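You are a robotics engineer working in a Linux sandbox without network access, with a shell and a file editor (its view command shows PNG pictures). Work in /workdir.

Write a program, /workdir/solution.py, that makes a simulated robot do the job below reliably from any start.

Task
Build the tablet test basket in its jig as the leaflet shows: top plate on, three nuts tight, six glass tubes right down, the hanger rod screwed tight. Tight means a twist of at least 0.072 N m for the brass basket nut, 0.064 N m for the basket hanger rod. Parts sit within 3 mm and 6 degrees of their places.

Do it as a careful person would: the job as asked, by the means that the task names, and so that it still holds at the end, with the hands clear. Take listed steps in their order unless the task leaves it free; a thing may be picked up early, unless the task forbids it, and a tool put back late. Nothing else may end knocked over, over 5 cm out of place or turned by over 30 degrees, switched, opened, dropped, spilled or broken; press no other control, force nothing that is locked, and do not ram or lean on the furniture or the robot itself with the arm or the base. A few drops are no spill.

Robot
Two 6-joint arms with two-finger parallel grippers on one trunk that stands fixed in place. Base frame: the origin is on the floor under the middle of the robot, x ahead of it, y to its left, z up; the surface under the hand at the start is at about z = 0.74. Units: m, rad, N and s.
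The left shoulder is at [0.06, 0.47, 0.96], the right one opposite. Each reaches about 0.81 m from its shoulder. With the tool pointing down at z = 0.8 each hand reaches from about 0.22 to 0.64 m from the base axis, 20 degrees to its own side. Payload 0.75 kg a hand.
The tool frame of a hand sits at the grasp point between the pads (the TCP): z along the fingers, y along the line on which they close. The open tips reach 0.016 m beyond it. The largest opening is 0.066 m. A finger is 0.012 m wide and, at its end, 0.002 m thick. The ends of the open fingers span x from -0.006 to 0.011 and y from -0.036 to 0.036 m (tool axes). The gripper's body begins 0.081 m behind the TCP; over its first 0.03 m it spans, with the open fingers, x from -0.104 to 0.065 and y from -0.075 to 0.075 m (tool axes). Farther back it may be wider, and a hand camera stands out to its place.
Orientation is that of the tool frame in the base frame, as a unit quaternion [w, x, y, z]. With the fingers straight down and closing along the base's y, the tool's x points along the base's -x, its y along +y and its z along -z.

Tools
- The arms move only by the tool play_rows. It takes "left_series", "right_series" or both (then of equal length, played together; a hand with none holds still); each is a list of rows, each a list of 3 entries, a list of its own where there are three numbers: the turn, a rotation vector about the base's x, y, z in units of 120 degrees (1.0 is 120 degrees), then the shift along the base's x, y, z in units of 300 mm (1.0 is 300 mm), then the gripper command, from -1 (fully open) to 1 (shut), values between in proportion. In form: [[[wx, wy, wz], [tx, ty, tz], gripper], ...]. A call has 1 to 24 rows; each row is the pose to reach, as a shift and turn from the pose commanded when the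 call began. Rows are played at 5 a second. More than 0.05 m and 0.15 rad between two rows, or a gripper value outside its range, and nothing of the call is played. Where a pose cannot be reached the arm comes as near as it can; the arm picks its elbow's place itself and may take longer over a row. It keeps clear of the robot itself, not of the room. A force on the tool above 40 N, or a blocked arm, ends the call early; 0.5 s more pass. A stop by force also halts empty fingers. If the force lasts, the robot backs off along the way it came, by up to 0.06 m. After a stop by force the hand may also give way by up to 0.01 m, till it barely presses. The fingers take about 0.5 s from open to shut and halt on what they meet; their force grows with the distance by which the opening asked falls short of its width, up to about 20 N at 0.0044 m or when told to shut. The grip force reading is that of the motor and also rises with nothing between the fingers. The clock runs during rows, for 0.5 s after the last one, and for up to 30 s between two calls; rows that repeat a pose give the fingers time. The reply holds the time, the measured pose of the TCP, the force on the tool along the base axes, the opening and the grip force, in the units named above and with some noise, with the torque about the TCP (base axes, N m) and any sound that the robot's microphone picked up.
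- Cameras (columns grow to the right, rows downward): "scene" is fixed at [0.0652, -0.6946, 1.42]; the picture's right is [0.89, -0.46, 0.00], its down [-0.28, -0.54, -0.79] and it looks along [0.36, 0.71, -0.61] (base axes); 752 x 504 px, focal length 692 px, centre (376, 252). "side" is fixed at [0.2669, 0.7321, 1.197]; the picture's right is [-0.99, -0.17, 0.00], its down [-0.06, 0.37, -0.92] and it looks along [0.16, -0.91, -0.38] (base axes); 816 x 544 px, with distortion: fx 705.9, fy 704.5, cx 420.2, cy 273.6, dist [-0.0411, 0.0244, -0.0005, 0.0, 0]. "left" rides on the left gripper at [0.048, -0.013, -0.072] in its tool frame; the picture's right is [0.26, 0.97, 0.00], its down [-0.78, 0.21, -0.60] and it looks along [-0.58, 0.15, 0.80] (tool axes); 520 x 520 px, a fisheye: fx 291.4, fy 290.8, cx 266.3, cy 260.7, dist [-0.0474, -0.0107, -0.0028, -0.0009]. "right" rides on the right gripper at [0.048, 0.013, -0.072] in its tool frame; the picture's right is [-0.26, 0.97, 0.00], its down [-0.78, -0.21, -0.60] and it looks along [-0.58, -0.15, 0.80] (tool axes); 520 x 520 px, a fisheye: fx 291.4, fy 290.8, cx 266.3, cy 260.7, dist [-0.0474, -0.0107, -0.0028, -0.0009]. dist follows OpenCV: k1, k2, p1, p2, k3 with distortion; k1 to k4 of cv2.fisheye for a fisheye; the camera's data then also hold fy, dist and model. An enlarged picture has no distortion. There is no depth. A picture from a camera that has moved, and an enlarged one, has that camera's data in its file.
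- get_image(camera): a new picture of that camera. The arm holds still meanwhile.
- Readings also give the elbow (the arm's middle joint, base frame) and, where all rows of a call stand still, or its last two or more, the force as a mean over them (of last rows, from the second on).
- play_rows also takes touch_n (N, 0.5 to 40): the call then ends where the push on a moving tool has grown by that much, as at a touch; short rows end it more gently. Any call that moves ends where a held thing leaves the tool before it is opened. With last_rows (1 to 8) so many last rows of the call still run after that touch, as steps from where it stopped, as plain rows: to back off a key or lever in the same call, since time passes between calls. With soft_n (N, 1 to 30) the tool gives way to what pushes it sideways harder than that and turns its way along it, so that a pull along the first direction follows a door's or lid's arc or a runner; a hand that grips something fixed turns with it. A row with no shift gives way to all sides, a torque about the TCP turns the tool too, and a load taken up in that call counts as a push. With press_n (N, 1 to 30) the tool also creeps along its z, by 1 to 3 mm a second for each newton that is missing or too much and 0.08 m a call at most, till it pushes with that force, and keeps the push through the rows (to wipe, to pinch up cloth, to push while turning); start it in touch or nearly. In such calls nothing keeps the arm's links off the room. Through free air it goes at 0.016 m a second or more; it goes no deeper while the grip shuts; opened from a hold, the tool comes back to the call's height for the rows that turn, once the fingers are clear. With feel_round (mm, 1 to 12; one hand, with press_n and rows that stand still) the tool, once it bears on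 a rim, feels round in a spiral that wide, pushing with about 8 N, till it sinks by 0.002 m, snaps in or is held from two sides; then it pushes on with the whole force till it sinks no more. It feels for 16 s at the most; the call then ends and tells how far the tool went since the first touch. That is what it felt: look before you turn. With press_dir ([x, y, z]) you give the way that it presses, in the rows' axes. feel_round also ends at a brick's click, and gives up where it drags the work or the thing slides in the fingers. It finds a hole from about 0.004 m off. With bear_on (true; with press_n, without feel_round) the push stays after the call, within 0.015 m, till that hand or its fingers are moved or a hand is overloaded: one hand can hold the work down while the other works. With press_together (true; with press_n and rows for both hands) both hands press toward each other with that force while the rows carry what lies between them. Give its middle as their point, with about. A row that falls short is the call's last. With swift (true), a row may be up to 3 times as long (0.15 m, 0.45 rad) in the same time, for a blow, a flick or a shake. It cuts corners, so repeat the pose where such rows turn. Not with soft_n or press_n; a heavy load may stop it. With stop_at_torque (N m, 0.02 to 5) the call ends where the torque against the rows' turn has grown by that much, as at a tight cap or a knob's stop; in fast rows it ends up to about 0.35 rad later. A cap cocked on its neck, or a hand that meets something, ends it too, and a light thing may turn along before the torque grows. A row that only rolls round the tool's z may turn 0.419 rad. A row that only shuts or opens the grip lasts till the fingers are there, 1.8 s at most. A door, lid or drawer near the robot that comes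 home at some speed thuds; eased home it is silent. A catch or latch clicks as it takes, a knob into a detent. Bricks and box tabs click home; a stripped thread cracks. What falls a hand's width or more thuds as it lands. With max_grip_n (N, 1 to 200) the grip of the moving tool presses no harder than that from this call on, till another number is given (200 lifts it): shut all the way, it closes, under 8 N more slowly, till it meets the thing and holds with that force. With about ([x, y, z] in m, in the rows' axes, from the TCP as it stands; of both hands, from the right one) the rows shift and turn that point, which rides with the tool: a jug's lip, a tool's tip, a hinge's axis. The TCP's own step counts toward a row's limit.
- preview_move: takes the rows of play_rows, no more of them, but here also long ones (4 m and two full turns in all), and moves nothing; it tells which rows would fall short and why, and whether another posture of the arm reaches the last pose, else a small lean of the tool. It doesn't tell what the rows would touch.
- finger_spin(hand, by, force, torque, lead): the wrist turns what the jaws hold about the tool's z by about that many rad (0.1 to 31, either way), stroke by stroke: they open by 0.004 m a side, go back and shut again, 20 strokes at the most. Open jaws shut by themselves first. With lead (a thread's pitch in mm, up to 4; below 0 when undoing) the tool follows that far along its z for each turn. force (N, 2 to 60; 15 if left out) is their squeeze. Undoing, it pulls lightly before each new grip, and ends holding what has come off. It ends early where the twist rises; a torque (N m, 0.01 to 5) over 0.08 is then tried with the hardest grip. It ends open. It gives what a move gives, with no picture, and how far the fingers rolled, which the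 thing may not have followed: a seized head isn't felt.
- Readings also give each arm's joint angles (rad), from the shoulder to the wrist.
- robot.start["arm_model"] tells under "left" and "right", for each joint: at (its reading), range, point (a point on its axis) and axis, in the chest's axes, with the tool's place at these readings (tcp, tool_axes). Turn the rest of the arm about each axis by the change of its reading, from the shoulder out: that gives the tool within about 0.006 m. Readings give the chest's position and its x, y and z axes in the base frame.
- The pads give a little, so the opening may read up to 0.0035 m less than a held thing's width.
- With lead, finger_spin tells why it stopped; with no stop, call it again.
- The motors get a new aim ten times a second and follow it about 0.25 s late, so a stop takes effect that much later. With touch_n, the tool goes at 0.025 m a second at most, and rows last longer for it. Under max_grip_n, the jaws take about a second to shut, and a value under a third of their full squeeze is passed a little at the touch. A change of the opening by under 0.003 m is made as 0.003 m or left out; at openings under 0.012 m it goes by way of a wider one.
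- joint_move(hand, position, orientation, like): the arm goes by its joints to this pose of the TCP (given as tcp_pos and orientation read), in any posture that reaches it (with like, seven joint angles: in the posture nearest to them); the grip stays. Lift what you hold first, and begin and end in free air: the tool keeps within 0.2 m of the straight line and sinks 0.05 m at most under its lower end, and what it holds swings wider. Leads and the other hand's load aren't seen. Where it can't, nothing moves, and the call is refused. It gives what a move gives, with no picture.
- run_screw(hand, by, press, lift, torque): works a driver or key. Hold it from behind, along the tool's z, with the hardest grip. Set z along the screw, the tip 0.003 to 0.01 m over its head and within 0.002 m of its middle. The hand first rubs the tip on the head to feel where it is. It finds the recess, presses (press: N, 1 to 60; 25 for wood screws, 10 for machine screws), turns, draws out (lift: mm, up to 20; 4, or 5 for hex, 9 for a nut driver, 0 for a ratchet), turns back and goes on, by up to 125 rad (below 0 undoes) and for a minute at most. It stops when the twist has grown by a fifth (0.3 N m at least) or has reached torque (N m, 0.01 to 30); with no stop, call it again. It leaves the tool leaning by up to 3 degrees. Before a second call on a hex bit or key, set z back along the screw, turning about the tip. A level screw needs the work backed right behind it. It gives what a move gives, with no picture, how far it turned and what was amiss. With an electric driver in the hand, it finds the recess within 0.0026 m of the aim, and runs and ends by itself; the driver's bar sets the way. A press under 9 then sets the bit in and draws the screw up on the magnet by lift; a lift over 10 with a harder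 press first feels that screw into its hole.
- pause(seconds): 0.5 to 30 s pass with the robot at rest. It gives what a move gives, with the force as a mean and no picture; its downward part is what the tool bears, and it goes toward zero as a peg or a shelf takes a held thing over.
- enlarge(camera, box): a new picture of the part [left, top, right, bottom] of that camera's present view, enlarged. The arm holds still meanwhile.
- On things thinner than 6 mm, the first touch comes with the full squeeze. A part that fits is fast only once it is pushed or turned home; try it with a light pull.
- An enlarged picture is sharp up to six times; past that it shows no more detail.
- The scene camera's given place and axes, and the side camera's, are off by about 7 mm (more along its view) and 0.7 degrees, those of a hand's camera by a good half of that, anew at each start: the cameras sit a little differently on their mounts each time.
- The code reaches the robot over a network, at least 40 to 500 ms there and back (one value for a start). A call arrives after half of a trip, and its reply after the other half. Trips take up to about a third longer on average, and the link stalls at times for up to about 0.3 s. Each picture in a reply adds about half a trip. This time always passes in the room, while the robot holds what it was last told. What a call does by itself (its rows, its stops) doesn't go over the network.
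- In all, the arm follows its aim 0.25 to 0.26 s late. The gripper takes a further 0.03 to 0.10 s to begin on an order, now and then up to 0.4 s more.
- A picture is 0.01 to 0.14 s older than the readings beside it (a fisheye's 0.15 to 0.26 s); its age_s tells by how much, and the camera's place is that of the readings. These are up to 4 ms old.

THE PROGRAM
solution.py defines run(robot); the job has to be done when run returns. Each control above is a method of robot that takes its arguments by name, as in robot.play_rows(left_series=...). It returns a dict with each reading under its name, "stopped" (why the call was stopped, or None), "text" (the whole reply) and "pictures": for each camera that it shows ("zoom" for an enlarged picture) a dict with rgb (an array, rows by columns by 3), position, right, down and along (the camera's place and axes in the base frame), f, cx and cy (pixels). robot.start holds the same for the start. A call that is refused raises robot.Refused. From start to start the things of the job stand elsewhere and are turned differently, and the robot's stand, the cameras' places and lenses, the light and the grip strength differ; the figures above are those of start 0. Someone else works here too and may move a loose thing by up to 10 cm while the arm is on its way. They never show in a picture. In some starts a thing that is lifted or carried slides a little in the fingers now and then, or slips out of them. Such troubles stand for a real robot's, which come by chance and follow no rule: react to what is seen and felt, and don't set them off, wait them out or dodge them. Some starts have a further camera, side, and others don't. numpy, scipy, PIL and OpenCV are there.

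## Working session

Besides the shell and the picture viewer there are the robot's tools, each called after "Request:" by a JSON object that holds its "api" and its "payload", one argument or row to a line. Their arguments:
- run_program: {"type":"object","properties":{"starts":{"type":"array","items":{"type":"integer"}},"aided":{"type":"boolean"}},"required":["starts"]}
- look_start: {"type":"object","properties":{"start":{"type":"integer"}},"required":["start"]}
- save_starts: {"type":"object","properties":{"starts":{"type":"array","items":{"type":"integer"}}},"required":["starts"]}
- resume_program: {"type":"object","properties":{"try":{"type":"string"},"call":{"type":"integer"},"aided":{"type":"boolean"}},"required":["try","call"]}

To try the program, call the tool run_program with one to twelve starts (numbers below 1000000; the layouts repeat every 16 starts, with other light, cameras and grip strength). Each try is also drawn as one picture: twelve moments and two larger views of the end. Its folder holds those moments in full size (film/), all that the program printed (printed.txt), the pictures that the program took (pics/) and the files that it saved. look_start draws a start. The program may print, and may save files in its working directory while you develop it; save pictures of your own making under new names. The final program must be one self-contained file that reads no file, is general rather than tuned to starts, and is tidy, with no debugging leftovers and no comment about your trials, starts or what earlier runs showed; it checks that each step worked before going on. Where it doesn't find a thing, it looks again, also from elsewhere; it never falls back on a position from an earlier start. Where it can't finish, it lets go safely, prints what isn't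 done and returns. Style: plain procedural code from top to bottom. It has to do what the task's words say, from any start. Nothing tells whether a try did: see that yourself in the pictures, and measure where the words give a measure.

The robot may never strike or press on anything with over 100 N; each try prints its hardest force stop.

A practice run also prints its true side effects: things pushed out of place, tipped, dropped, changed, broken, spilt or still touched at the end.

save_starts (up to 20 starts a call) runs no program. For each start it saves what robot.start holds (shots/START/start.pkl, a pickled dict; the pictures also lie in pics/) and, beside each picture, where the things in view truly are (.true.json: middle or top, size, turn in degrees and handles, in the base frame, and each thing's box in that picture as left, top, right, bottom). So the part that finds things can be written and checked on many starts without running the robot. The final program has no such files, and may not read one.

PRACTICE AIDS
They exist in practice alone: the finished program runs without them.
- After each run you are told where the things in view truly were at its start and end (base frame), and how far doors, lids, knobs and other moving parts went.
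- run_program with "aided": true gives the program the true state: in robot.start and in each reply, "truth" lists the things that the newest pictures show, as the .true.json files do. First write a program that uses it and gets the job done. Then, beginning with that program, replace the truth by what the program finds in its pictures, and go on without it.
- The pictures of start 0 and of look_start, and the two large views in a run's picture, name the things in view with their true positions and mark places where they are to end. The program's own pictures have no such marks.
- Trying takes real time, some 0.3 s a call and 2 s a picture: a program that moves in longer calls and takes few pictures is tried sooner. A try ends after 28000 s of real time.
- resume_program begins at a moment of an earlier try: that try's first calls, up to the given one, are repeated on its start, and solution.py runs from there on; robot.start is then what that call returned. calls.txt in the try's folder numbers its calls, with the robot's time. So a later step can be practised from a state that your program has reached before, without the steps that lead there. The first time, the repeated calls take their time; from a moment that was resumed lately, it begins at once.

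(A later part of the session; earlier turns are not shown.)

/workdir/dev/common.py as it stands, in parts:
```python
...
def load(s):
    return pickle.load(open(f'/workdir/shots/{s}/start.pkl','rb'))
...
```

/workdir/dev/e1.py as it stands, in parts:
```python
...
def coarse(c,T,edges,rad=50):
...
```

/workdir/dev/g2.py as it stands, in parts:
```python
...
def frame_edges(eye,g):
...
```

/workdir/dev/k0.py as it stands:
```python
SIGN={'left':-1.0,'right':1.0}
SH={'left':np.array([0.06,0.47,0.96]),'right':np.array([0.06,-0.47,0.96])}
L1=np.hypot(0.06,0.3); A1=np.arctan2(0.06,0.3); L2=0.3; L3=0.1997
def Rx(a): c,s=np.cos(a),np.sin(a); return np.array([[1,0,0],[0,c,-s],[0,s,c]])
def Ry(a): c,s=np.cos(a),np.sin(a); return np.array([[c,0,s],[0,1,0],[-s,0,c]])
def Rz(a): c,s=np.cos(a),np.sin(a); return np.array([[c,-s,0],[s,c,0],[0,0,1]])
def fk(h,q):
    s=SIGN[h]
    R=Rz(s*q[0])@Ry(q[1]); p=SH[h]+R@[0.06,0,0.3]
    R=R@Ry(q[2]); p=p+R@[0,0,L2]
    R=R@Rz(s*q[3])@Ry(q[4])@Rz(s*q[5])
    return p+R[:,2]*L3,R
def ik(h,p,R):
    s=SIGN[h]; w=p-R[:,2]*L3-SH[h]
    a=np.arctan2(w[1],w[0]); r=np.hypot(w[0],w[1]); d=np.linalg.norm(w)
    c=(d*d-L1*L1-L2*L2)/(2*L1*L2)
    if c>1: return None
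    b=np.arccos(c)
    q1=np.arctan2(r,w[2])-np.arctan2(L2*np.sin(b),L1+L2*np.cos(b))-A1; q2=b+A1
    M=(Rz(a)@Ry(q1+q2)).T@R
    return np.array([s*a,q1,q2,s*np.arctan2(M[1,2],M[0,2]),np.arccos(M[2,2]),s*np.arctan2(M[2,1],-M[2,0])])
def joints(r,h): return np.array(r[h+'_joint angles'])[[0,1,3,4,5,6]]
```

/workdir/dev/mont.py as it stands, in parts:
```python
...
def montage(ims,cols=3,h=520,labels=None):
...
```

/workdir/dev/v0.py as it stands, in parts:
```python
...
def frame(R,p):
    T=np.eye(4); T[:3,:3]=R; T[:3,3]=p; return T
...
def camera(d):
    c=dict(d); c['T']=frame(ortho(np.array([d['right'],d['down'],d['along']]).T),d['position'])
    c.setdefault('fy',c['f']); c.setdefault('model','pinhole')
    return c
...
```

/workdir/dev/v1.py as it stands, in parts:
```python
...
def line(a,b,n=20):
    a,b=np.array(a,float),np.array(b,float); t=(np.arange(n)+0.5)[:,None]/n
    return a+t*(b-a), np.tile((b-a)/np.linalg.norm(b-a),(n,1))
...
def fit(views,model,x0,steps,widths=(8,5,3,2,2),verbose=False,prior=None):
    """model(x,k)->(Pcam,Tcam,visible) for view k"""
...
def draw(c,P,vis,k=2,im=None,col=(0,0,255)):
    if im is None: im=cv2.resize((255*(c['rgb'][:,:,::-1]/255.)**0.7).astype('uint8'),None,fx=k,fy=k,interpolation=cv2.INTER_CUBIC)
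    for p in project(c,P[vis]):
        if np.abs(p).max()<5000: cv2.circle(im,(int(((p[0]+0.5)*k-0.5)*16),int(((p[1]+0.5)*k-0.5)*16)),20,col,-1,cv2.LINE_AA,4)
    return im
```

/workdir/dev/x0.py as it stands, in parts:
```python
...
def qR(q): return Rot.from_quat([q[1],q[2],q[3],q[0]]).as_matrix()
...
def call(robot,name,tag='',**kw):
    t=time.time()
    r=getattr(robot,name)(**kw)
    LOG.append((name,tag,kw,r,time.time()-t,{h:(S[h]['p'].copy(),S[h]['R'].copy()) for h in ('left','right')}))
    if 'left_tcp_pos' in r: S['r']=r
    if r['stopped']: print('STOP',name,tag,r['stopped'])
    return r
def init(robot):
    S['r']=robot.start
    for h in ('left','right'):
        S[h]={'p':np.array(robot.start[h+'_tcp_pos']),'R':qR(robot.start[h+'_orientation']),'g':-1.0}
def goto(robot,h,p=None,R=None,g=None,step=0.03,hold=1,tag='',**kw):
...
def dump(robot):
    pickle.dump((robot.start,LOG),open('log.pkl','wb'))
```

```bash
cd /workdir; cat dev/v0.py dev/v1.py dev/g2.py dev/g3.py
```

```text
import numpy as np, cv2, json
from scipy.spatial.transform import Rotation as Rot
from scipy import ndimage
def rv(w): return cv2.Rodrigues(np.asarray(w,float))[0]
def ortho(M):
    u,_,v=np.linalg.svd(M); return u@v
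def frame(R,p):
    T=np.eye(4); T[:3,:3]=R; T[:3,3]=p; return T
def inv(T): return frame(T[:3,:3].T,-T[:3,:3].T@T[:3,3])
def app(T,P): return np.asarray(P)@T[:3,:3].T+T[:3,3]
def camera(d):
    c=dict(d); c['T']=frame(ortho(np.array([d['right'],d['down'],d['along']]).T),d['position'])
    c.setdefault('fy',c['f']); c.setdefault('model','pinhole')
    return c
def loadpic(f):
    d=json.load(open(f.replace('.png','.json'))); d['rgb']=cv2.imread(f)[:,:,::-1].copy(); return camera(d)
def project(c,P):
    x,y,z=P[...,0],P[...,1],P[...,2]
    if c['model']=='fisheye':
        r=np.hypot(x,y)+1e-12; t=np.arctan2(r,z); k=c['dist']; t2=t*t
        s=t*(1+t2*(k[0]+t2*(k[1]+t2*(k[2]+t2*k[3]))))/r; x,y=x*s,y*s
    else:
        z=np.maximum(z,1e-4); x,y=x/z,y/z
        if c['model']=='radial':
            k1,k2,p1,p2,k3=c['dist']; r2=x*x+y*y; s=1+r2*(k1+r2*(k2+r2*k3))
            x,y=x*s+2*p1*x*y+p2*(r2+2*x*x),y*s+p1*(r2+2*y*y)+2*p2*x*y
    return np.stack([c['f']*x+c['cx']-0.5,c['fy']*y+c['cy']-0.5],-1)
def rays(c,uv):
    uv=np.asarray(uv,float); x=(uv[...,0]+0.5-c['cx'])/c['f']; y=(uv[...,1]+0.5-c['cy'])/c['fy']
    if c['model']=='fisheye':
        r=np.hypot(x,y)+1e-12; t=r.copy(); k=c['dist']
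        for _ in range(8):
            t2=np.minimum(t*t,2.2); t=r/(1+t2*(k[0]+t2*(k[1]+t2*(k[2]+t2*k[3]))))
        return np.stack([x/r*np.sin(t),y/r*np.sin(t),np.cos(t)],-1)
    if c['model']=='radial':
        k1,k2,p1,p2,k3=c['dist']; a,b=x,y
        for _ in range(6):
            r2=a*a+b*b; s=1+r2*(k1+r2*(k2+r2*k3))
            a,b=(x-2*p1*a*b-p2*(r2+2*a*a))/s,(y-p1*(r2+2*b*b)-2*p2*a*b)/s
        x,y=a,b
    d=np.stack([x,y,np.ones_like(x)],-1); return d/np.linalg.norm(d,axis=-1,keepdims=True)
from v0 import *
def rim(eye,x,y,z,r,n=40,arc=(0,180)):
    """points of a circle; arc: degrees away from the side that faces the eye"""
    b=np.arctan2(eye[1]-y,eye[0]-x); a=arc[0]+(np.arange(n//2)+0.5)/(n//2)*(arc[1]-arc[0]); a=b+np.radians(np.r_[a,-a])
    N=np.stack([np.cos(a),np.sin(a),0*a],1)
    return np.array([x,y,z])+r*N, np.stack([-N[:,1],N[:,0],0*a],1)
def sides(eye,x,y,r,z0,z1,n=8):
    d=np.array([eye[0]-x,eye[1]-y]); b=np.arctan2(d[1],d[0]); w=np.arccos(min(r/np.linalg.norm(d),1))
    z=z0+(np.arange(n)+0.5)/n*(z1-z0)
    P=np.vstack([np.stack([x+r*np.cos(b+s*w)+0*z,y+r*np.sin(b+s*w)+0*z,z],1) for s in(1,-1)])
    T=np.zeros_like(P); T[:n,2]=1; T[n:,2]=-1
    return P,T
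def line(a,b,n=20):
    a,b=np.array(a,float),np.array(b,float); t=(np.arange(n)+0.5)[:,None]/n
    return a+t*(b-a), np.tile((b-a)/np.linalg.norm(b-a),(n,1))
def hidden(eye,P,drums,m=0.0003):
    D=eye-P; out=np.zeros(len(P),bool)
    for x,y,r,z0,z1,holes in drums:
        ta=(z0+m-P[:,2])/D[:,2]; tb=(z1-m-P[:,2])/D[:,2]
        lo=np.maximum(np.minimum(ta,tb),0); hi=np.minimum(np.maximum(ta,tb),1)
        q=P[:,:2]-[x,y]; t=np.clip(-(q*D[:,:2]).sum(1)/(D[:,:2]**2).sum(1),lo,hi)
        hit=(lo<hi)&(np.linalg.norm(q+t[:,None]*D[:,:2],axis=1)<r-m)
        for hx,hy,hr in holes:
            q=P[:,:2]-[hx,hy]
            hit&=~((np.linalg.norm(q+lo[:,None]*D[:,:2],axis=1)<hr+m)&(np.linalg.norm(q+hi[:,None]*D[:,:2],axis=1)<hr+m))
        out|=hit
    return out
def prep(c):
    if 'img' not in c: c['img']=cv2.GaussianBlur(np.sqrt(c['rgb'].astype(np.float32)/255),(0,0),0.7)
    return c['img']
def search(c,uv,nrm,w):
    img=prep(c); s=np.arange(-w-1,w+1.01,0.5); tan=nrm[:,::-1]*[1,-1]
    prof=0
    for o in(-1,0,1):
        g=(uv[:,None]+s[None,:,None]*nrm[:,None]+o*tan[:,None]).astype(np.float32)
        prof=prof+cv2.remap(img,g[...,0],g[...,1],cv2.INTER_LINEAR,borderMode=cv2.BORDER_REPLICATE)/3
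    d=np.linalg.norm(prof[:,2:]-prof[:,:-2],axis=2); s=s[1:-1]
    pk=(d[:,1:-1]>=d[:,:-2])&(d[:,1:-1]>d[:,2:])
    sc=np.where(pk,d[:,1:-1]*np.exp(-0.5*(s[1:-1]/(0.7*w))**2),0); k=sc.argmax(1)+1; i=np.arange(len(uv))
    a,b,e=d[i,k-1],d[i,k],d[i,k+1]
    off=s[k]+0.25*(a-e)/np.minimum(a-2*b+e,-1e-9)
    return off,np.where(sc.max(1)>0,b,0)
def fit(views,model,x0,steps,widths=(8,5,3,2,2),verbose=False,prior=None):
    """model(x,k)->(Pcam,Tcam,visible) for view k"""
    x=np.array(x0,float); steps=np.array(steps,float)
    for w in widths:
        obs=[]
        for k,c in enumerate(views):
            P,T,vis=model(x,k); uv=project(c,P); t=project(c,P+T*1e-4)-uv; t/=np.linalg.norm(t,axis=1,keepdims=True)+1e-12
            n=t[:,::-1]*[1,-1]; H,W=c['rgb'].shape[:2]
            off,st=search(c,uv,n,w)
            ok=vis&(uv[:,0]>3)&(uv[:,0]<W-4)&(uv[:,1]>3)&(uv[:,1]<H-4)&(st>0.012)
            obs.append((uv+off[:,None]*n,n,ok,np.minimum(st/0.06,1)))
        def res(x): return np.concatenate([((project(c,model(x,k)[0])-o[0])*o[1]).sum(1)[o[2]] for k,(c,o) in enumerate(zip(views,obs))])
        wt=np.concatenate([o[3][o[2]] for o in obs])
        r0=res(x); J=np.stack([(res(x+np.eye(len(x))[i]*steps[i]*0.01)-r0)/0.01 for i in range(len(x))],1)
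        d=np.zeros(len(x))
        for it in range(6):
            r=r0+J@d; sg=max(w*0.6*0.7**it,0.35); W=wt/(1+(r/sg)**2)**2
            A=J.T@(W[:,None]*J)+np.eye(len(x))*0.1; d=d-np.linalg.solve(A,J.T@(W*r)+0.1*d)
        x=x+d*steps
        if verbose: print(w,len(r),np.median(np.abs(r)).round(3),(np.abs(r)<0.7).mean().round(2))
    return x,r,obs,np.sqrt(np.diag(np.linalg.inv(A)))*steps*0.3
def draw(c,P,vis,k=2,im=None,col=(0,0,255)):
    if im is None: im=cv2.resize((255*(c['rgb'][:,:,::-1]/255.)**0.7).astype('uint8'),None,fx=k,fy=k,interpolation=cv2.INTER_CUBIC)
    for p in project(c,P[vis]):
        if np.abs(p).max()<5000: cv2.circle(im,(int(((p[0]+0.5)*k-0.5)*16),int(((p[1]+0.5)*k-0.5)*16)),20,col,-1,cv2.LINE_AA,4)
    return im
from v1 import *
np.set_printoptions(precision=5,suppress=True,linewidth=200)
names='hj Rp zb0 zb1 Rb zs zt rp rs Rh rh rh2 zm'.split()
g0=[0.016,0.041,0.003,0.0098,0.049,0.0623,0.075,0.0045,0.002,0.0285,0.0135,0.0125,0.0035]
def frame_edges(eye,g):
    hj,Rp,zb0,zb1,Rb,zs,zt,rp,rs,Rh,rh,rh2,zm=g; a=0.062
    E=[]; C=[(a,a),(-a,a),(-a,-a),(a,-a)]; V=[]
    for i in range(4):
        p,q=C[i],C[(i+1)%4]; nrm=(np.array(p)+q)/2/a
        E.append(line((*p,0),(*q,0),24)); V+=[True]*24
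        E.append(line((*p,-hj),(*q,-hj),24)); V+=[eye[:2]@nrm>a+0.01 and not(i in(0,2) and 8<j<16) for j in range(24)]
    drums=[(0,0,Rb,0,zb1,[(Rh*np.cos(t),Rh*np.sin(t),rh) for t in np.radians(np.arange(30,390,60))])]
    E.append(rim(eye,0,0,zb1,Rb,80)); E.append(rim(eye,0,0,zb0,Rb,40,(0,75)))
    for t in np.radians([0,120,240]):
        x,y=Rp*np.cos(t),Rp*np.sin(t)
        E+=[sides(eye,x,y,rp,zb1,zs,14),rim(eye,x,y,zs,rp,12),sides(eye,x,y,rs,zs+0.003,zt-0.002,4),rim(eye,x,y,zt,0.001,2,(150,180))]
        drums+=[(x,y,rp,zb1,zs,[]),(x,y,rs,zs,zt,[])]
    for t in np.radians(np.arange(30,390,60)):
        E.append(rim(eye,Rh*np.cos(t),Rh*np.sin(t),zb1,rh,30))
        E.append(rim(eye,Rh*np.cos(t),Rh*np.sin(t),zm,rh2,12,(120,180)))
    P=np.vstack([e[0] for e in E]); T=np.vstack([e[1] for e in E])
    vis=~hidden(eye,P,drums); vis[:len(V)]&=V
    return P,T,vis
if __name__=='__main__':
    views=[loadpic(f) for f in('../runs/003_start0/pics/005_zoom.png','../runs/003_start0/pics/002_zoom.png')]
    W=frame(np.eye(3),[0.492,-0.02,0.756]); T0=[inv(c['T'])@W for c in views]
    def pose(x,k): return T0[k]@frame(rv(x[6*k:6*k+3]),x[6*k+3:6*k+6])
    def model(x,k):
        T=pose(x,k); P,D,vis=frame_edges(inv(T)[:3,3],x[12:]); return app(T,P),D@T[:3,:3].T,vis
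    from scipy.optimize import least_squares
    x=np.r_[0.00571,-0.0021,0.00385,0.00349,0.0027,-0.00276,np.zeros(6),g0]
    pts=np.array([(128,229),(449,128),(648,337),(308,460),(281,56),(505,63),(393,179)]); a=0.062
    X=np.array([(-a,a,0),(a,a,0),(a,-a,0),(-a,-a,0),(-.0205,.0355,.075),(.041,0,.075),(-.0205,-.0355,.075)])
    x[6:12]=least_squares(lambda y:(project(views[1],app(T0[1]@frame(rv(y[:3]),y[3:]),X))-pts).ravel(),np.zeros(6)).x
    x,r,obs,sd=fit(views,model,x,([0.01]*3+[0.001]*3)*2+[0.001]*len(g0),widths=(4,3,2,2,2),verbose=True)
    for n,v,s in zip(names,x[12:],sd[12:]): print(n,round(v*1e3,2),round(s*1e3,3))
    print(x[:12])
    P,_,vis=model(x,0); cv2.imwrite('m.png',draw(views[0],P,vis))
from g2 import *
from scipy.optimize import least_squares
PIC='../runs/003_start0/pics/'
W=frame(np.eye(3),[0.492,-0.02,0.756])
xs=np.array([ 0.00144,-0.00354,0.00324,0.00278,0.00564,-0.00069,-0.00002,0.00893,0.00175,-0.01126,-0.00141,-0.00354])
def cw(c,k): return inv(c['T'])@W@frame(rv(xs[6*k:6*k+3]),xs[6*k+3:6*k+6])@inv(W)
def job(files,cams,edges,names,g0,p0,yaw,out,widths=(12,8,5,3,2,2)):
    views=[loadpic(PIC+f+'_zoom.png') for f in files]; C=[cw(c,k) for c,k in zip(views,cams)]
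    n=len(views)
    def model(x,k):
        T=C[k]@frame(rv([0,0,x[3*k+2]]),[x[3*k],x[3*k+1],0.74]); P,D,vis=edges(inv(T)[:3,3],x[3*n:]); return app(T,P),D@T[:3,:3].T,vis
    x=np.r_[[p0[0],p0[1],yaw]*n,g0]
    x,*_=fit(views,model,x,[0.001,0.001,0.01]*n+[1e-6]*len(g0),widths=widths)
    x,r,obs,sd=fit(views,model,x,[0.001,0.001,0.01]*n+[0.001]*len(g0),widths=(6,4,3,2,2))
    print(out,x[:3*n],np.median(abs(r)),{a:round(v*1e3,2) for a,v in zip(names.split(),x[3*n:].tolist())})
    P,_,vis=model(x,0); cv2.imwrite(out+'.png',draw(views[0],P,vis))
def cat(E,eye,drums):
    P=np.vstack([e[0] for e in E]); T=np.vstack([e[1] for e in E]); return P,T,~hidden(eye,P,drums)
def plate(eye,g):
    t,R,rh,rh2,rs,rb,zb,rst,zt=g
    hs=[(.0285*np.cos(a),.0285*np.sin(a)) for a in np.radians(np.arange(30,390,60))]
    E=[rim(eye,0,0,t,R,80),rim(eye,0,0,0,R,40,(0,80)),sides(eye,0,0,rb,t+.001,zb-.001),rim(eye,0,0,zb,rb-0.0002,12,(110,180)),sides(eye,0,0,rst,zb+.001,zt-.002,4),rim(eye,0,0,zt,0.001,2,(150,180))]
    for h in hs: E+=[rim(eye,*h,t,rh,30),rim(eye,*h,0,rh2,12,(120,180))]
    for a in np.radians([0,120,240]): E+=[rim(eye,.041*np.cos(a),.041*np.sin(a),t,rs,16)]
    return cat(E,eye,[(0,0,R,0,t,[(*h,rh) for h in hs]),(0,0,rb,t,zb,[]),(0,0,rst,zb,zt,[])])
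job(['006','003'],[0,1],plate,'t R rh rh2 rs rb zb rst zt',[.007,.049,.0138,.013,.0033,.007,.018,.0025,.024],(0.372,0.099),np.radians(-9),'a')
def nut(eye,g):
    r,z1,z0,r0,rh=g
    E=[rim(eye,0,0,z1,r,48),sides(eye,0,0,r,z0+.001,z1-.001),rim(eye,0,0,0,r0,16,(0,70)),rim(eye,0,0,z1,rh,12)]
    return cat(E,eye,[(0,0,r-.0005,z0,z1,[])])
for p in [(0.605,0.151),(0.59,0.212)]:
    job(['007'],[0],nut,'r z1 z0 r0 rh',[.0072,.013,.003,.0065,.002],p,0,'b')
def rod(eye,g):
    rk,z1,z0,rr,R,zs,rh=g
    E=[rim(eye,0,0,z1,rk,48),sides(eye,0,0,rk,z0+.001,z1-.001),rim(eye,0,0,z0,rk,24,(0,70)),sides(eye,0,0,rr,.028,z0,20),sides(eye,0,0,R,.002,zs-.003),rim(eye,0,0,0,R,30,(0,80)),rim(eye,0,0,zs,rh,30)]
    return cat(E,eye,[(0,0,rk-.0005,z0,z1,[]),(0,0,rr,0,z0,[])])
job(['007','004'],[0,1],rod,'rk z1 z0 rr R zs rh',[.0108,.095,.079,.004,.026,.026,.008],(0.544,0.142),0,'c')
def tube(eye,g):
    r,ri,h=g
    E=[rim(eye,0,0,h,r,24,(100,180)),rim(eye,0,0,h,ri,24,(0,80)),sides(eye,0,0,r,.003,h-.003,20),rim(eye,0,0,0,r,24,(0,80))]
    return cat(E,eye,[])
job(['005'],[0],tube,'r ri h',[.012,.0105,.0775],(0.419,-0.103),0,'d',widths=(6,4,2))
```

```bash
cd /workdir; cat dev/common.py dev/mont.py dev/e1.py dev/e2.py
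```

```text
import pickle, json, glob, os, numpy as np, cv2
def load(s):
    return pickle.load(open(f'/workdir/shots/{s}/start.pkl','rb'))
def truth(s):
    out=[]
    for f in sorted(glob.glob(f'/workdir/shots/{s}/pics/*.true.json')):
        for t in json.load(open(f))['things']:
            if not any(o['name']==t['name'] and o['centre']==t['centre'] for o in out): out.append(t)
    return out
import sys,cv2,numpy as np
def montage(ims,cols=3,h=520,labels=None):
    out=[]
    for k,i in enumerate(ims):
        i=cv2.resize(i,(int(i.shape[1]*h/i.shape[0]),h),interpolation=cv2.INTER_AREA if i.shape[0]>h else cv2.INTER_CUBIC).copy()
        if labels: cv2.putText(i,labels[k],(5,18),0,0.55,(0,255,255),1,cv2.LINE_AA)
        out.append(i)
    rows=[np.hstack(out[k:k+cols]) for k in range(0,len(out),cols)]
    w=max(r.shape[1] for r in rows)
    return np.vstack([np.pad(r,((0,0),(0,w-r.shape[1]),(0,0))) for r in rows])
if __name__=='__main__':
    cols=int(sys.argv[2]); h=int(sys.argv[3]); fs=sys.argv[4:]
    cv2.imwrite(sys.argv[1],montage([cv2.imread(f) for f in fs],cols,h,[f.split('/')[-1][:-4] for f in fs]))
from g2 import *
import pickle,sys
exec(open('x0.py').read()); exec(open('k0.py').read())
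np.set_printoptions(precision=2,suppress=True,linewidth=200)
G=[0.016,0.041,0.003,0.010,0.0489,0.062,0.0745,0.0045,0.00185,0.0285,0.01375,0.013,0.0032]
def grad(c):
    if 'grad' not in c:
        im=cv2.GaussianBlur(prep(c),(0,0),1.2); gx=cv2.Sobel(im,-1,1,0)/8; gy=cv2.Sobel(im,-1,0,1)/8
        a=(gx*gx-gy*gy).sum(2); b=(2*gx*gy).sum(2); m=np.sqrt(np.hypot(a,b))+1e-6; s=np.minimum(m/0.03,1)/m**2
        c['grad']=np.dstack([a*s,b*s]).astype(np.float32)
    return c['grad']
def coarse(c,T,edges,rad=50):
    P,D,vis=edges(inv(T)[:3,3]); P=app(T,P[vis][::3]); D=D[vis][::3]@T[:3,:3].T; g=np.pad(grad(c),((rad,rad),(rad,rad),(0,0))); best=(-1e9,)
    ctr=T[:3,3]
    for roll in np.radians([-4,0,4]):
      for sc in(0.95,1,1.05):
        R=rv(ctr/np.linalg.norm(ctr)*roll); Q=P@R.T+ctr*(sc-1); uv=project(c,Q); t=project(c,Q+D@R.T*1e-4)-uv; a=2*np.arctan2(t[:,1],t[:,0])+np.pi
        acc=0
        for (u,v),ca,sa in zip(np.round(uv).astype(int),np.cos(a),np.sin(a)):
            if 0<=u<520 and 0<=v<520:
                w=g[v:v+2*rad+1:2,u:u+2*rad+1:2]; acc=acc+w[...,0]*ca+w[...,1]*sa
        k=np.unravel_index(acc.argmax(),acc.shape)
        if acc.max()>best[0]: best=(acc.max(),R,sc,np.array([k[1],k[0]])*2-rad)
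    _,R,sc,sh=best; a=ctr/np.linalg.norm(ctr); b=rays(c,project(c,ctr)+sh)
    return frame(rv(np.cross(a,b)),[0,0,0])@frame(R,ctr*(sc-1))@T
out={}
for s,F in((5,(0.392,0.08)),(7,(0.442,-0.07)),(12,(0.442,0.03))):
    st,LOG=pickle.load(open(f'../runs/005_start{s}/log.pkl','rb')); W=frame(np.eye(3),[*F,0.756]); ims=[]
    for i,(name,tag,kw,r,dt,cmd) in enumerate(LOG):
        if name!='get_image': continue
        h=kw['camera']; c=camera(r['pictures'][h]); T0=coarse(c,inv(c['T'])@W,lambda e:frame_edges(e,G))
        def model(x,k):
            T=T0@frame(rv(x[:3]),x[3:]); P,D,vis=frame_edges(inv(T)[:3,3],G); return app(T,P),D@T[:3,:3].T,vis
        x,res,obs,sd=fit([c],model,np.zeros(6),[0.01]*3+[0.001]*3,widths=(6,4,3,2,2,2))
        Tc=W@inv(T0@frame(rv(x[:3]),x[3:])); r0=LOG[i-1][3]
        print(s,h[0],len(res),(abs(res)<0.7).mean().round(2),'dp',(Tc[:3,3]-c['T'][:3,3])*1e3,'dw',np.degrees(Rot.from_matrix(Tc[:3,:3]@c['T'][:3,:3].T).as_rotvec()),'sd',np.degrees(sd[:3]),'q',joints(r0,h))
        out.setdefault((s,h),[]).append((Tc,c['T'],{k:v for k,v in r0.items() if k!='pictures'},ik(h,*cmd[h]),(abs(res)<0.7).mean()))
        P,_,vis=model(x,0); ims.append(draw(c,P,vis))
    from mont import montage
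    cv2.imwrite(f'm{s}.png',montage(ims[10:16],3,660))
pickle.dump(out,open('poses.pkl','wb'))
from v0 import *
import pickle,sys
from scipy.optimize import least_squares
exec(open('x0.py').read()); exec(open('k0.py').read())
np.set_printoptions(precision=2,suppress=True,linewidth=220)
D=pickle.load(open('poses.pkl','rb'))
FF={5:(0.392,0.08),7:(0.442,-0.07),12:(0.442,0.03)}
def jac(h,q):
    p,R=fk(h,q); J=np.zeros((6,6))
    for i in range(6):
        p2,R2=fk(h,q+np.eye(6)[i]*1e-6); J[:3,i]=(p2-p)/1e-6; J[3:,i]=Rot.from_matrix(R2@R.T).as_rotvec()/1e-6
    return J
def grav(h,q):
    def U(q):
        p,R=fk(h,q); s=SIGN[h]; A=Rz(s*q[0])@Ry(q[1]); e=A@[0.06,0,0.3]; w=p-L3*R[:,2]-SH[h]
        return 9.8*(0.8*0.7*e[2]+0.8*(e[2]+w[2])/2+0.9*(w[2]+0.09*R[2,2]))
    return np.array([(U(q+np.eye(6)[i]*1e-5)-U(q))/1e-5 for i in range(6)])
for mode in ('off','off+g','off+g+dir','off+base','off+tcprot'):
  print(mode)
  for (s,h),obs in D.items():
    W=frame(np.eye(3),[*FF[s],0.756]); pre=[]
    for Tc,Tr,r,qc,qual in obs:
        q=joints(r,h); p,R=fk(h,q); pre.append((q,inv(frame(R,p))@Tr,grav(h,q),q-qc-np.array([0,0.022,0.005,0,0,0])))
    def res(x,prior=True):
        out=[]
        for (Tc,*_),(q,M,g,e) in zip(obs,pre):
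            dq=x[:6].copy()
            if '+g' in mode: dq+=x[12:18]*g*np.array([0,.2,.4,2,2,0])
            if 'dir' in mode: dq+=x[18:24]*np.tanh(e/np.array([.002,.01,.005,.002,.004,.003]))
            p,R=fk(h,q+dq); T=frame(R,p)
            if 'base' in mode: T=frame(np.eye(3),SH[h])@frame(rv(x[12:15]),x[15:18]*0.2)@frame(np.eye(3),-SH[h])@T
            if 'tcprot' in mode: T=frame(rv(x[12:15])@R,p+x[15:18]*0.2)
            T=T@M@frame(rv(x[6:9]),x[9:12]); E=inv(W)@T@inv(Tc)@W
            out.append(np.r_[app(E,[0,0,0.02])-[0,0,0.02],Rot.from_matrix(E[:3,:3]).as_rotvec()*0.1]*1e3)
        out=np.array(out)
        return np.r_[out.ravel(),x[:6]/0.1,x[6:9]/0.03,x[9:12]/0.01,x[12:]/0.1] if prior else out
    r=least_squares(res,np.zeros(24)); o=res(r.x,False); x=r.x
    print(s,h[0],'rms mm',np.sqrt((o[:,:3]**2).mean(0)),'deg',np.degrees(np.sqrt((o[:,3:]**2).mean(0))/100),'off',np.degrees(x[:6]).round(1),'mount',np.degrees(x[6:9]).round(1),(x[9:12]*1e3).round(1),np.degrees(x[12:18]).round(1),np.degrees(x[18:]).round(2) if 'dir' in mode else '')
```

```bash
cd /workdir; cat runs/007_start1/calls.txt | cut -c1-150; ls runs/007_start1/pics; cd dev; python mont.py m.png 4 480 $(ls ../runs/007_start1/pics/*.png | tail -18 | head -8)
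```

```text
1 1.3 s joint_move
2 3.8 s joint_move
3 3.9 s enlarge
4 4.0 s enlarge
5 6.4 s play_rows
6 10.8 s play_rows
7 10.8 s enlarge
8 13.2 s play_rows
9 13.3 s enlarge
10 15.7 s play_rows
11 15.8 s enlarge
12 18.2 s play_rows
13 18.3 s enlarge
14 20.7 s play_rows
15 20.8 s enlarge
16 23.2 s play_rows
17 23.2 s enlarge
18 28.8 s play_rows
19 29.5 s play_rows
20 29.6 s enlarge
21 29.7 s enlarge
22 29.8 s enlarge
23 29.9 s enlarge
24 33.7 s play_rows
25 33.8 s enlarge
26 33.9 s enlarge
27 34.0 s enlarge
28 34.1 s enlarge
29 37.9 s play_rows
30 39.3 s play_rows
31 39.3 s get_image
32 39.4 s enlarge
33 41.0 s play_rows
34 41.1 s get_image
35 41.2 s enlarge
36 42.8 s play_rows
37 42.9 s get_image
38 43.0 s enlarge
39 44.8 s play_rows
40 44.9 s get_image
41 45.0 s enlarge
42 46.4 s play_rows
43 46.4 s get_image
44 46.5 s enlarge
000_left.json
000_left.png
000_right.json
000_right.png
000_scene.json
000_scene.png
000_side.json
000_side.png
003_zoom.json
003_zoom.png
004_zoom.json
004_zoom.png
008_zoom.json
008_zoom.png
011_zoom.json
011_zoom.png
013_zoom.json
013_zoom.png
015_zoom.json
015_zoom.png
018_zoom.json
018_zoom.png
020_zoom.json
020_zoom.png
024_zoom.json
024_zoom.png
025_zoom.json
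025_zoom.png
026_zoom.json
026_zoom.png
027_zoom.json
027_zoom.png
029_zoom.json
029_zoom.png
031_zoom.json
031_zoom.png
032_zoom.json
032_zoom.png
033_zoom.json
033_zoom.png
037_left.json
037_left.png
038_zoom.json
038_zoom.png
040_left.json
040_left.png
041_zoom.json
041_zoom.png
043_left.json
043_left.png
044_zoom.json
044_zoom.png
047_left.json
047_left.png
048_zoom.json
048_zoom.png
050_left.json
050_left.png
051_zoom.json
051_zoom.png
```

View /workdir/dev/m.png

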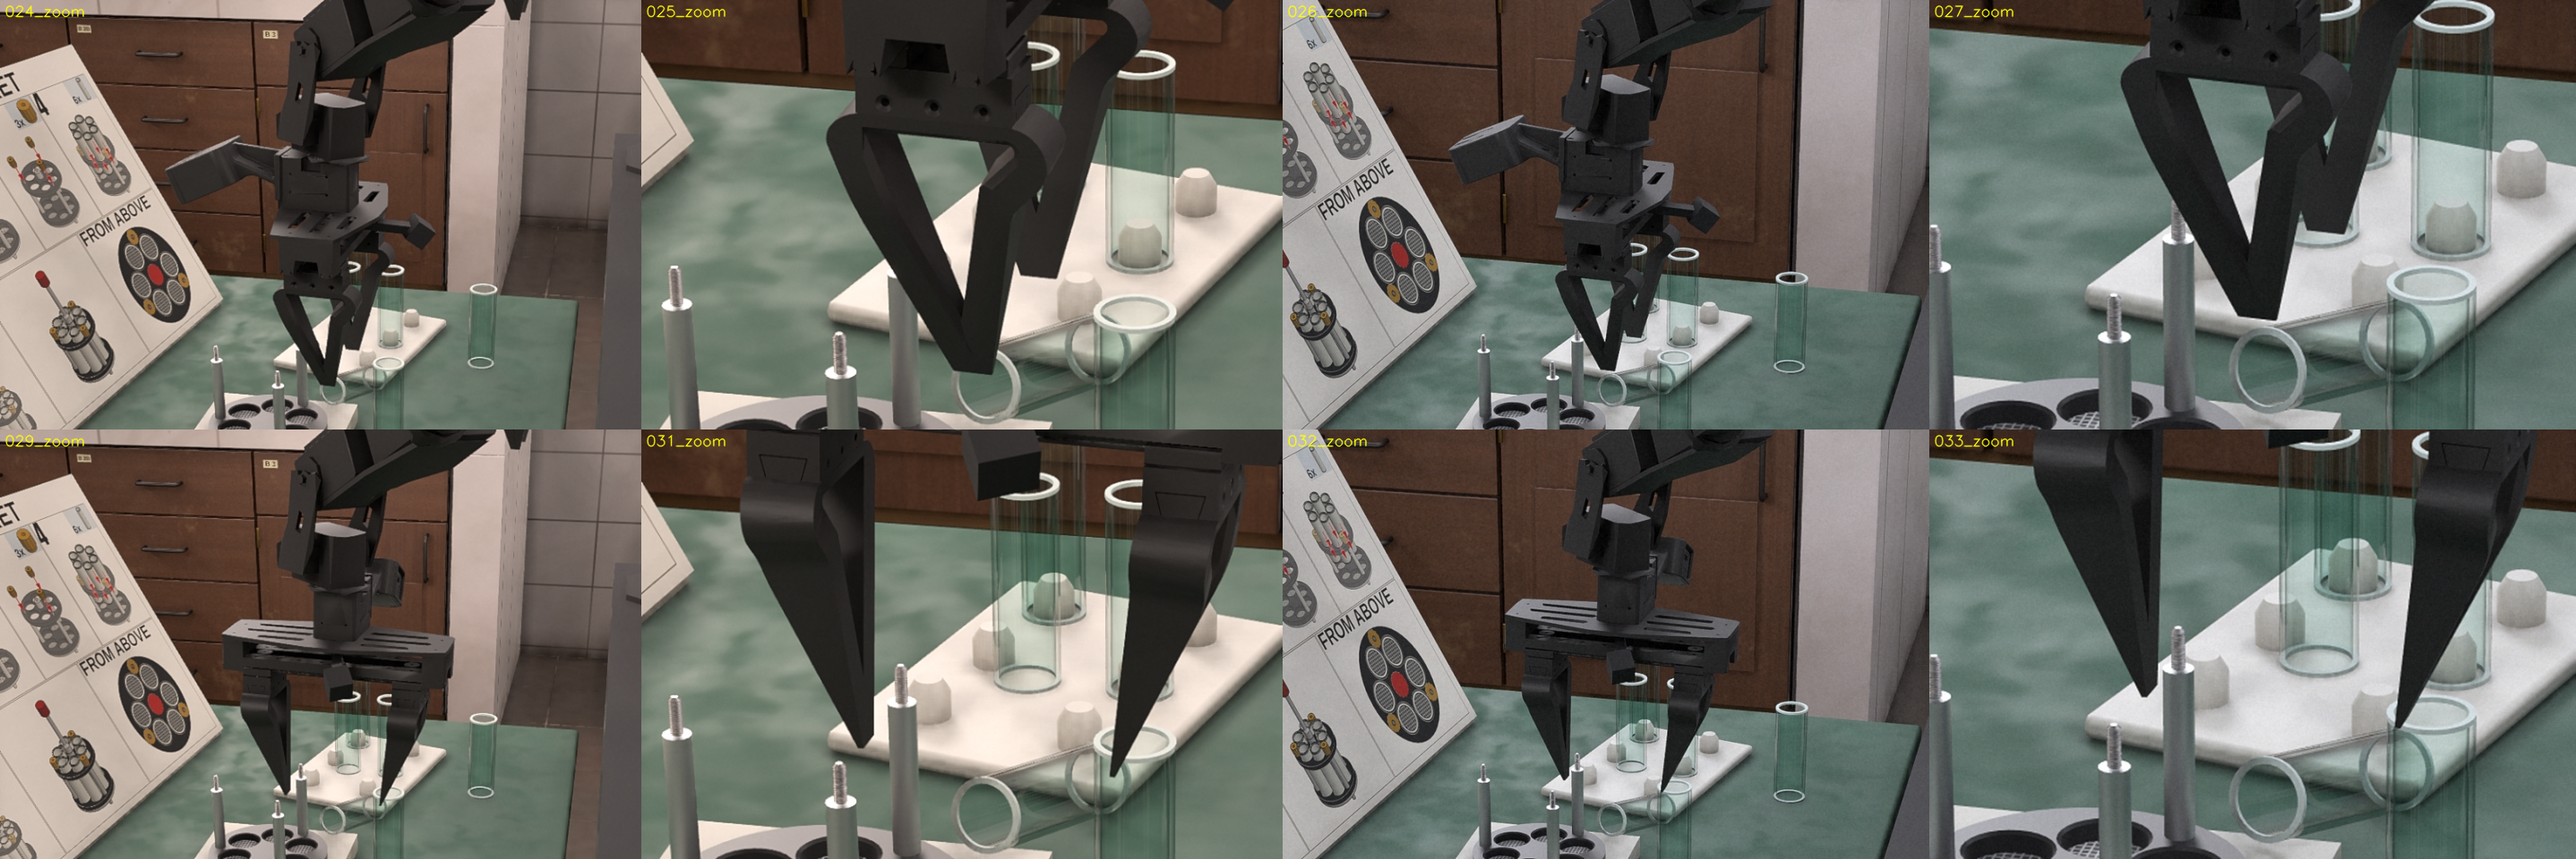

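```bash
cd /workdir/dev; python mont.py m.png 5 520 $(ls ../runs/007_start1/pics/*_left.png | tail -5) $(ls ../runs/007_start1/pics/*_zoom.png | tail -5)
```

```text
(no output)
```

View /workdir/dev/m.png

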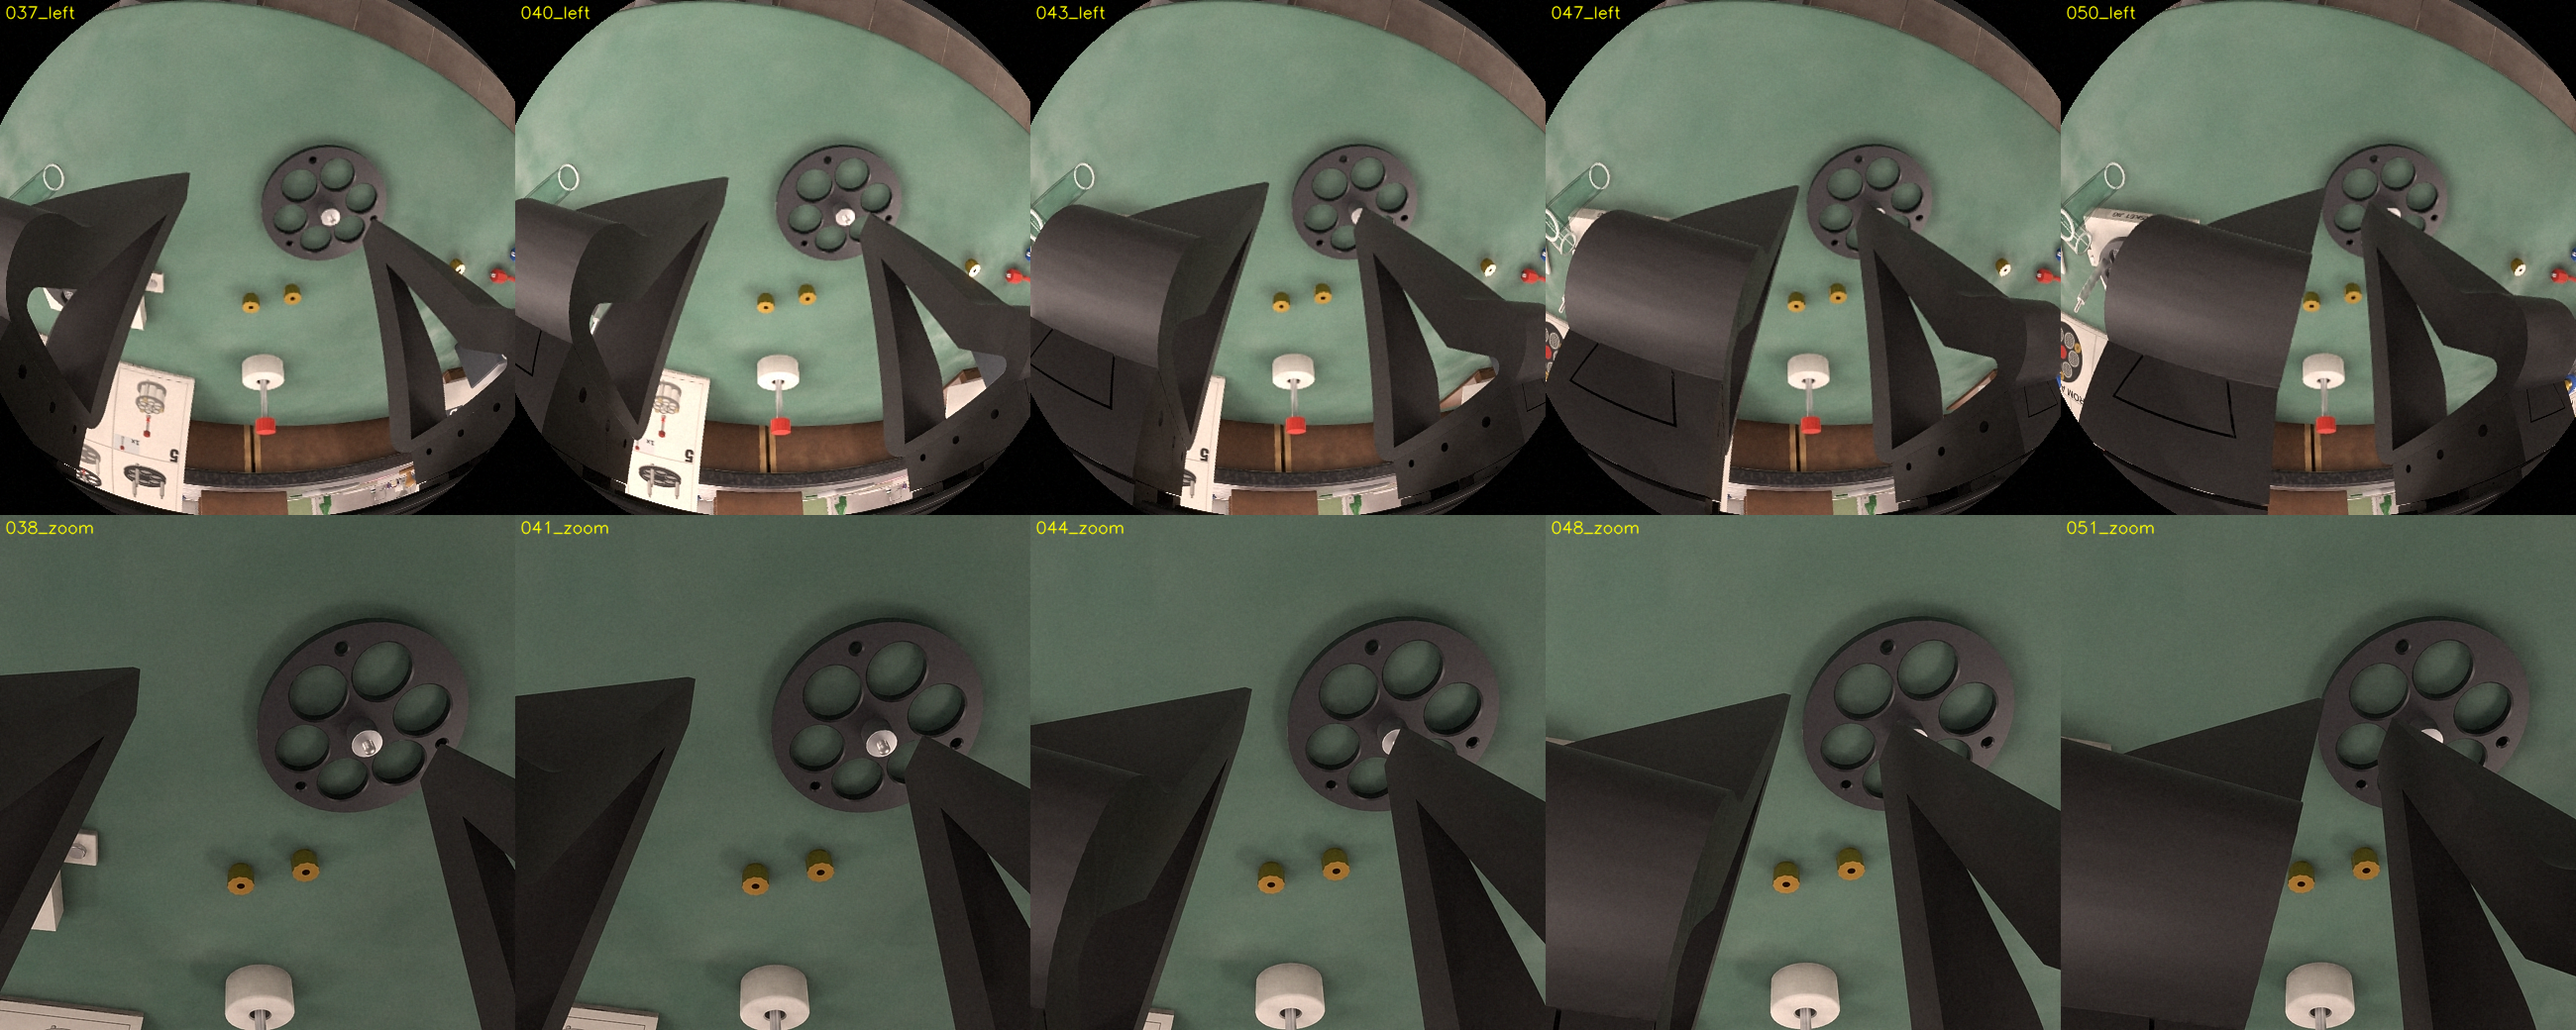

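```bash
cd /workdir/dev; cat > f1.py <<'EOF'
from g2 import *
import pickle,sys
from scipy.optimize import least_squares
exec(open('x0.py').read()); exec(open('k0.py').read())
src=open('e1.py').read(); exec(src[src.index('G=['):src.index('out={}')])
np.set_printoptions(precision=2,suppress=True,linewidth=200)
from mont import montage
FF={1:(0.442,0.13),7:(0.442,-0.07),11:(0.442,0.13),4:(0.442,0.08)}
res={}; ims=[]
for s in FF:
    st,LOG=pickle.load(open(f'../runs/007_start{s}/log.pkl','rb')); W=frame(np.eye(3),[*FF[s],0.756]); h='right' if s==7 else 'left'
    obs=[]; fin=[]
    for name,tag,kw,r,dt,cmd in LOG:
        if 'left_tcp_pos' in r: last=r
        if tag=='finger': fin.append((camera(list(r['pictures'].values())[0]),last[h+'_width']))
        if tag!='roll': continue
        c=camera(r['pictures']['zoom']); T0=coarse(c,inv(c['T'])@W,lambda e:frame_edges(e,G),rad=90)
        def model(x,k):
            T=T0@frame(rv(x[:3]),x[3:]); P,D,vis=frame_edges(inv(T)[:3,3],G); return app(T,P),D@T[:3,:3].T,vis
        x,rr,ob,sd=fit([c],model,np.zeros(6),[0.01]*3+[0.001]*3,widths=(12,8,6,4,3,2,2,2))
        Tc=W@inv(T0@frame(rv(x[:3]),x[3:])); q=joints(last,h)
        M=inv(frame(qR(last[h+'_orientation']),last[h+'_tcp_pos']))@c['T']
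        print(s,len(rr),(abs(rr)<0.7).mean().round(2),M[:3,3]*1e3)
        P,_,vis=model(x,0); ims.append(draw(c,P,vis))
        if (abs(rr)<0.7).mean()>0.6: obs.append((Tc,ik(h,np.array(last[h+'_tcp_pos']),qR(last[h+'_orientation'])),M))
    M=obs[0][2]
    def f(x,prior=True):
        out=[]
        for Tc,q,_ in obs:
            p,R=fk(h,q+x[:6]); T=frame(R,p+x[12:15])@M@frame(rv(x[6:9]),x[9:12]); E=inv(W)@T@inv(Tc)@W
            out.append(np.r_[app(E,[0,0,0.02])-[0,0,0.02],Rot.from_matrix(E[:3,:3]).as_rotvec()*0.1]*1e3)
        return np.r_[np.ravel(out),x[:6]/0.2,x[6:9]/0.03,x[9:12]/0.02,x[12:]/0.05] if prior else np.array(out)
    x=least_squares(f,np.zeros(15)).x; M2=M@frame(rv(x[6:9]),x[9:12])
    print('rms',np.sqrt((f(x,False)**2).mean(0)),'mount',M2[:3,3]*1e3,np.degrees(M[:3,:3]@x[6:9]),[w for c,w in fin])
    res[s]=(h,M,M2,fin)
pickle.dump(res,open('fin.pkl','wb'))
cv2.imwrite('m.png',montage(ims[::2],4,500))
EOF
python f1.py
```

```text
1 575 0.79 [ 47.41 -12.92 -72.58]
1 574 0.79 [ 47.37 -12.11 -72.7 ]
1 575 0.8 [ 48.12 -11.74 -72.65]
1 577 0.79 [ 48.86 -11.99 -72.45]
1 575 0.75 [ 49.36 -12.43 -72.42]
1 569 0.77 [ 49.19 -13.45 -72.72]
rms [0.14 0.14 0.05 0.07 0.06 0.05] mount [ 44.2  -17.82 -72.75] [-0.09  0.07  0.01] [0.0659, 0.0659, 0.05, 0.05, 0.0331, 0.0331, 0.023, 0.023, 0.0151, 0.0151]
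7 560 0.74 [ 48.65  13.05 -72.73]
7 557 0.76 [ 48.44  12.79 -72.69]
7 565 0.78 [ 48.24  12.47 -72.69]
7 566 0.77 [ 47.97  12.67 -72.86]
7 558 0.77 [ 47.79  12.8  -72.15]
7 571 0.74 [ 48.14  13.07 -72.86]
rms [0.27 0.25 0.19 0.18 0.09 0.2 ] mount [ 50.21  11.76 -72.95] [ 0.06  0.23 -0.05] [0.066, 0.066, 0.0499, 0.0499, 0.0329, 0.0329, 0.023, 0.023, 0.015, 0.015]
11 566 0.8 [ 48.58 -14.09 -72.75]
11 561 0.77 [ 47.64 -14.1  -72.72]
11 564 0.78 [ 47.07 -12.92 -72.49]
11 571 0.77 [ 46.98 -12.23 -72.48]
11 583 0.75 [ 48.24 -11.19 -72.35]
11 574 0.77 [ 49.19 -11.68 -72.26]
rms [0.09 0.07 0.14 0.11 0.17 0.05] mount [ 50.55 -15.16 -73.94] [ 0.15 -0.24 -0.06] [0.0659, 0.0659, 0.0499, 0.0499, 0.033, 0.033, 0.023, 0.023, 0.015, 0.015]
4 534 0.65 [ 47.6  -13.39 -72.53]
4 538 0.64 [ 47.26 -12.52 -72.52]
4 549 0.65 [ 47.94 -11.79 -72.55]
4 558 0.6 [ 48.56 -11.91 -72.31]
4 570 0.62 [ 49.14 -12.21 -72.45]
4 571 0.65 [ 49.   -13.06 -72.69]
rms [0.18 0.1  0.66 0.37 0.21 0.38] mount [ 50.11 -14.37 -73.14] [-0.06  0.11  0.03] [0.066, 0.066, 0.0501, 0.0501, 0.033, 0.033, 0.023, 0.023, 0.015, 0.015]
```

```bash
cd /workdir/dev; cat > f2.py <<'EOF'
from g2 import *
import pickle,sys
from mont import montage
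np.set_printoptions(precision=2,suppress=True,linewidth=200)
res=pickle.load(open('fin.pkl','rb'))
def fingers(w,g):
    xa,xb,ka,kb,t,ky,gap=g; zt=0.016; E=[]
    for s in(1,-1):
        y=s*(w/2+gap)
        E+=[line((xa,y,zt),(xa-ka*0.05,y,zt-0.05),16),line((xb,y+s*t,zt),(xb+kb*0.03,y+s*(t+ky*0.03),zt-0.03),12),line((xa*0.8,y,zt),(xb*0.8,y,zt),5),line((xb,y+s*t*0.2,zt),(xb,y+s*t*0.8,zt),2)]
    return np.vstack([e[0] for e in E]),np.vstack([e[1] for e in E])
g0=[-0.006,0.006,0.3,0.3,0.002,0.35,0]
if __name__=='__main__':
    ims=[]
    for s,(h,M,M2,fin) in res.items():
        for c,w in (fin[1],fin[5]):
            P,T=fingers(w,g0); ims.append(draw(c,app(inv(M2),P),np.ones(len(P),bool)))
    cv2.imwrite('m.png',montage(ims,4,600))
EOF
python f2.py
```

```text
(no output)
```

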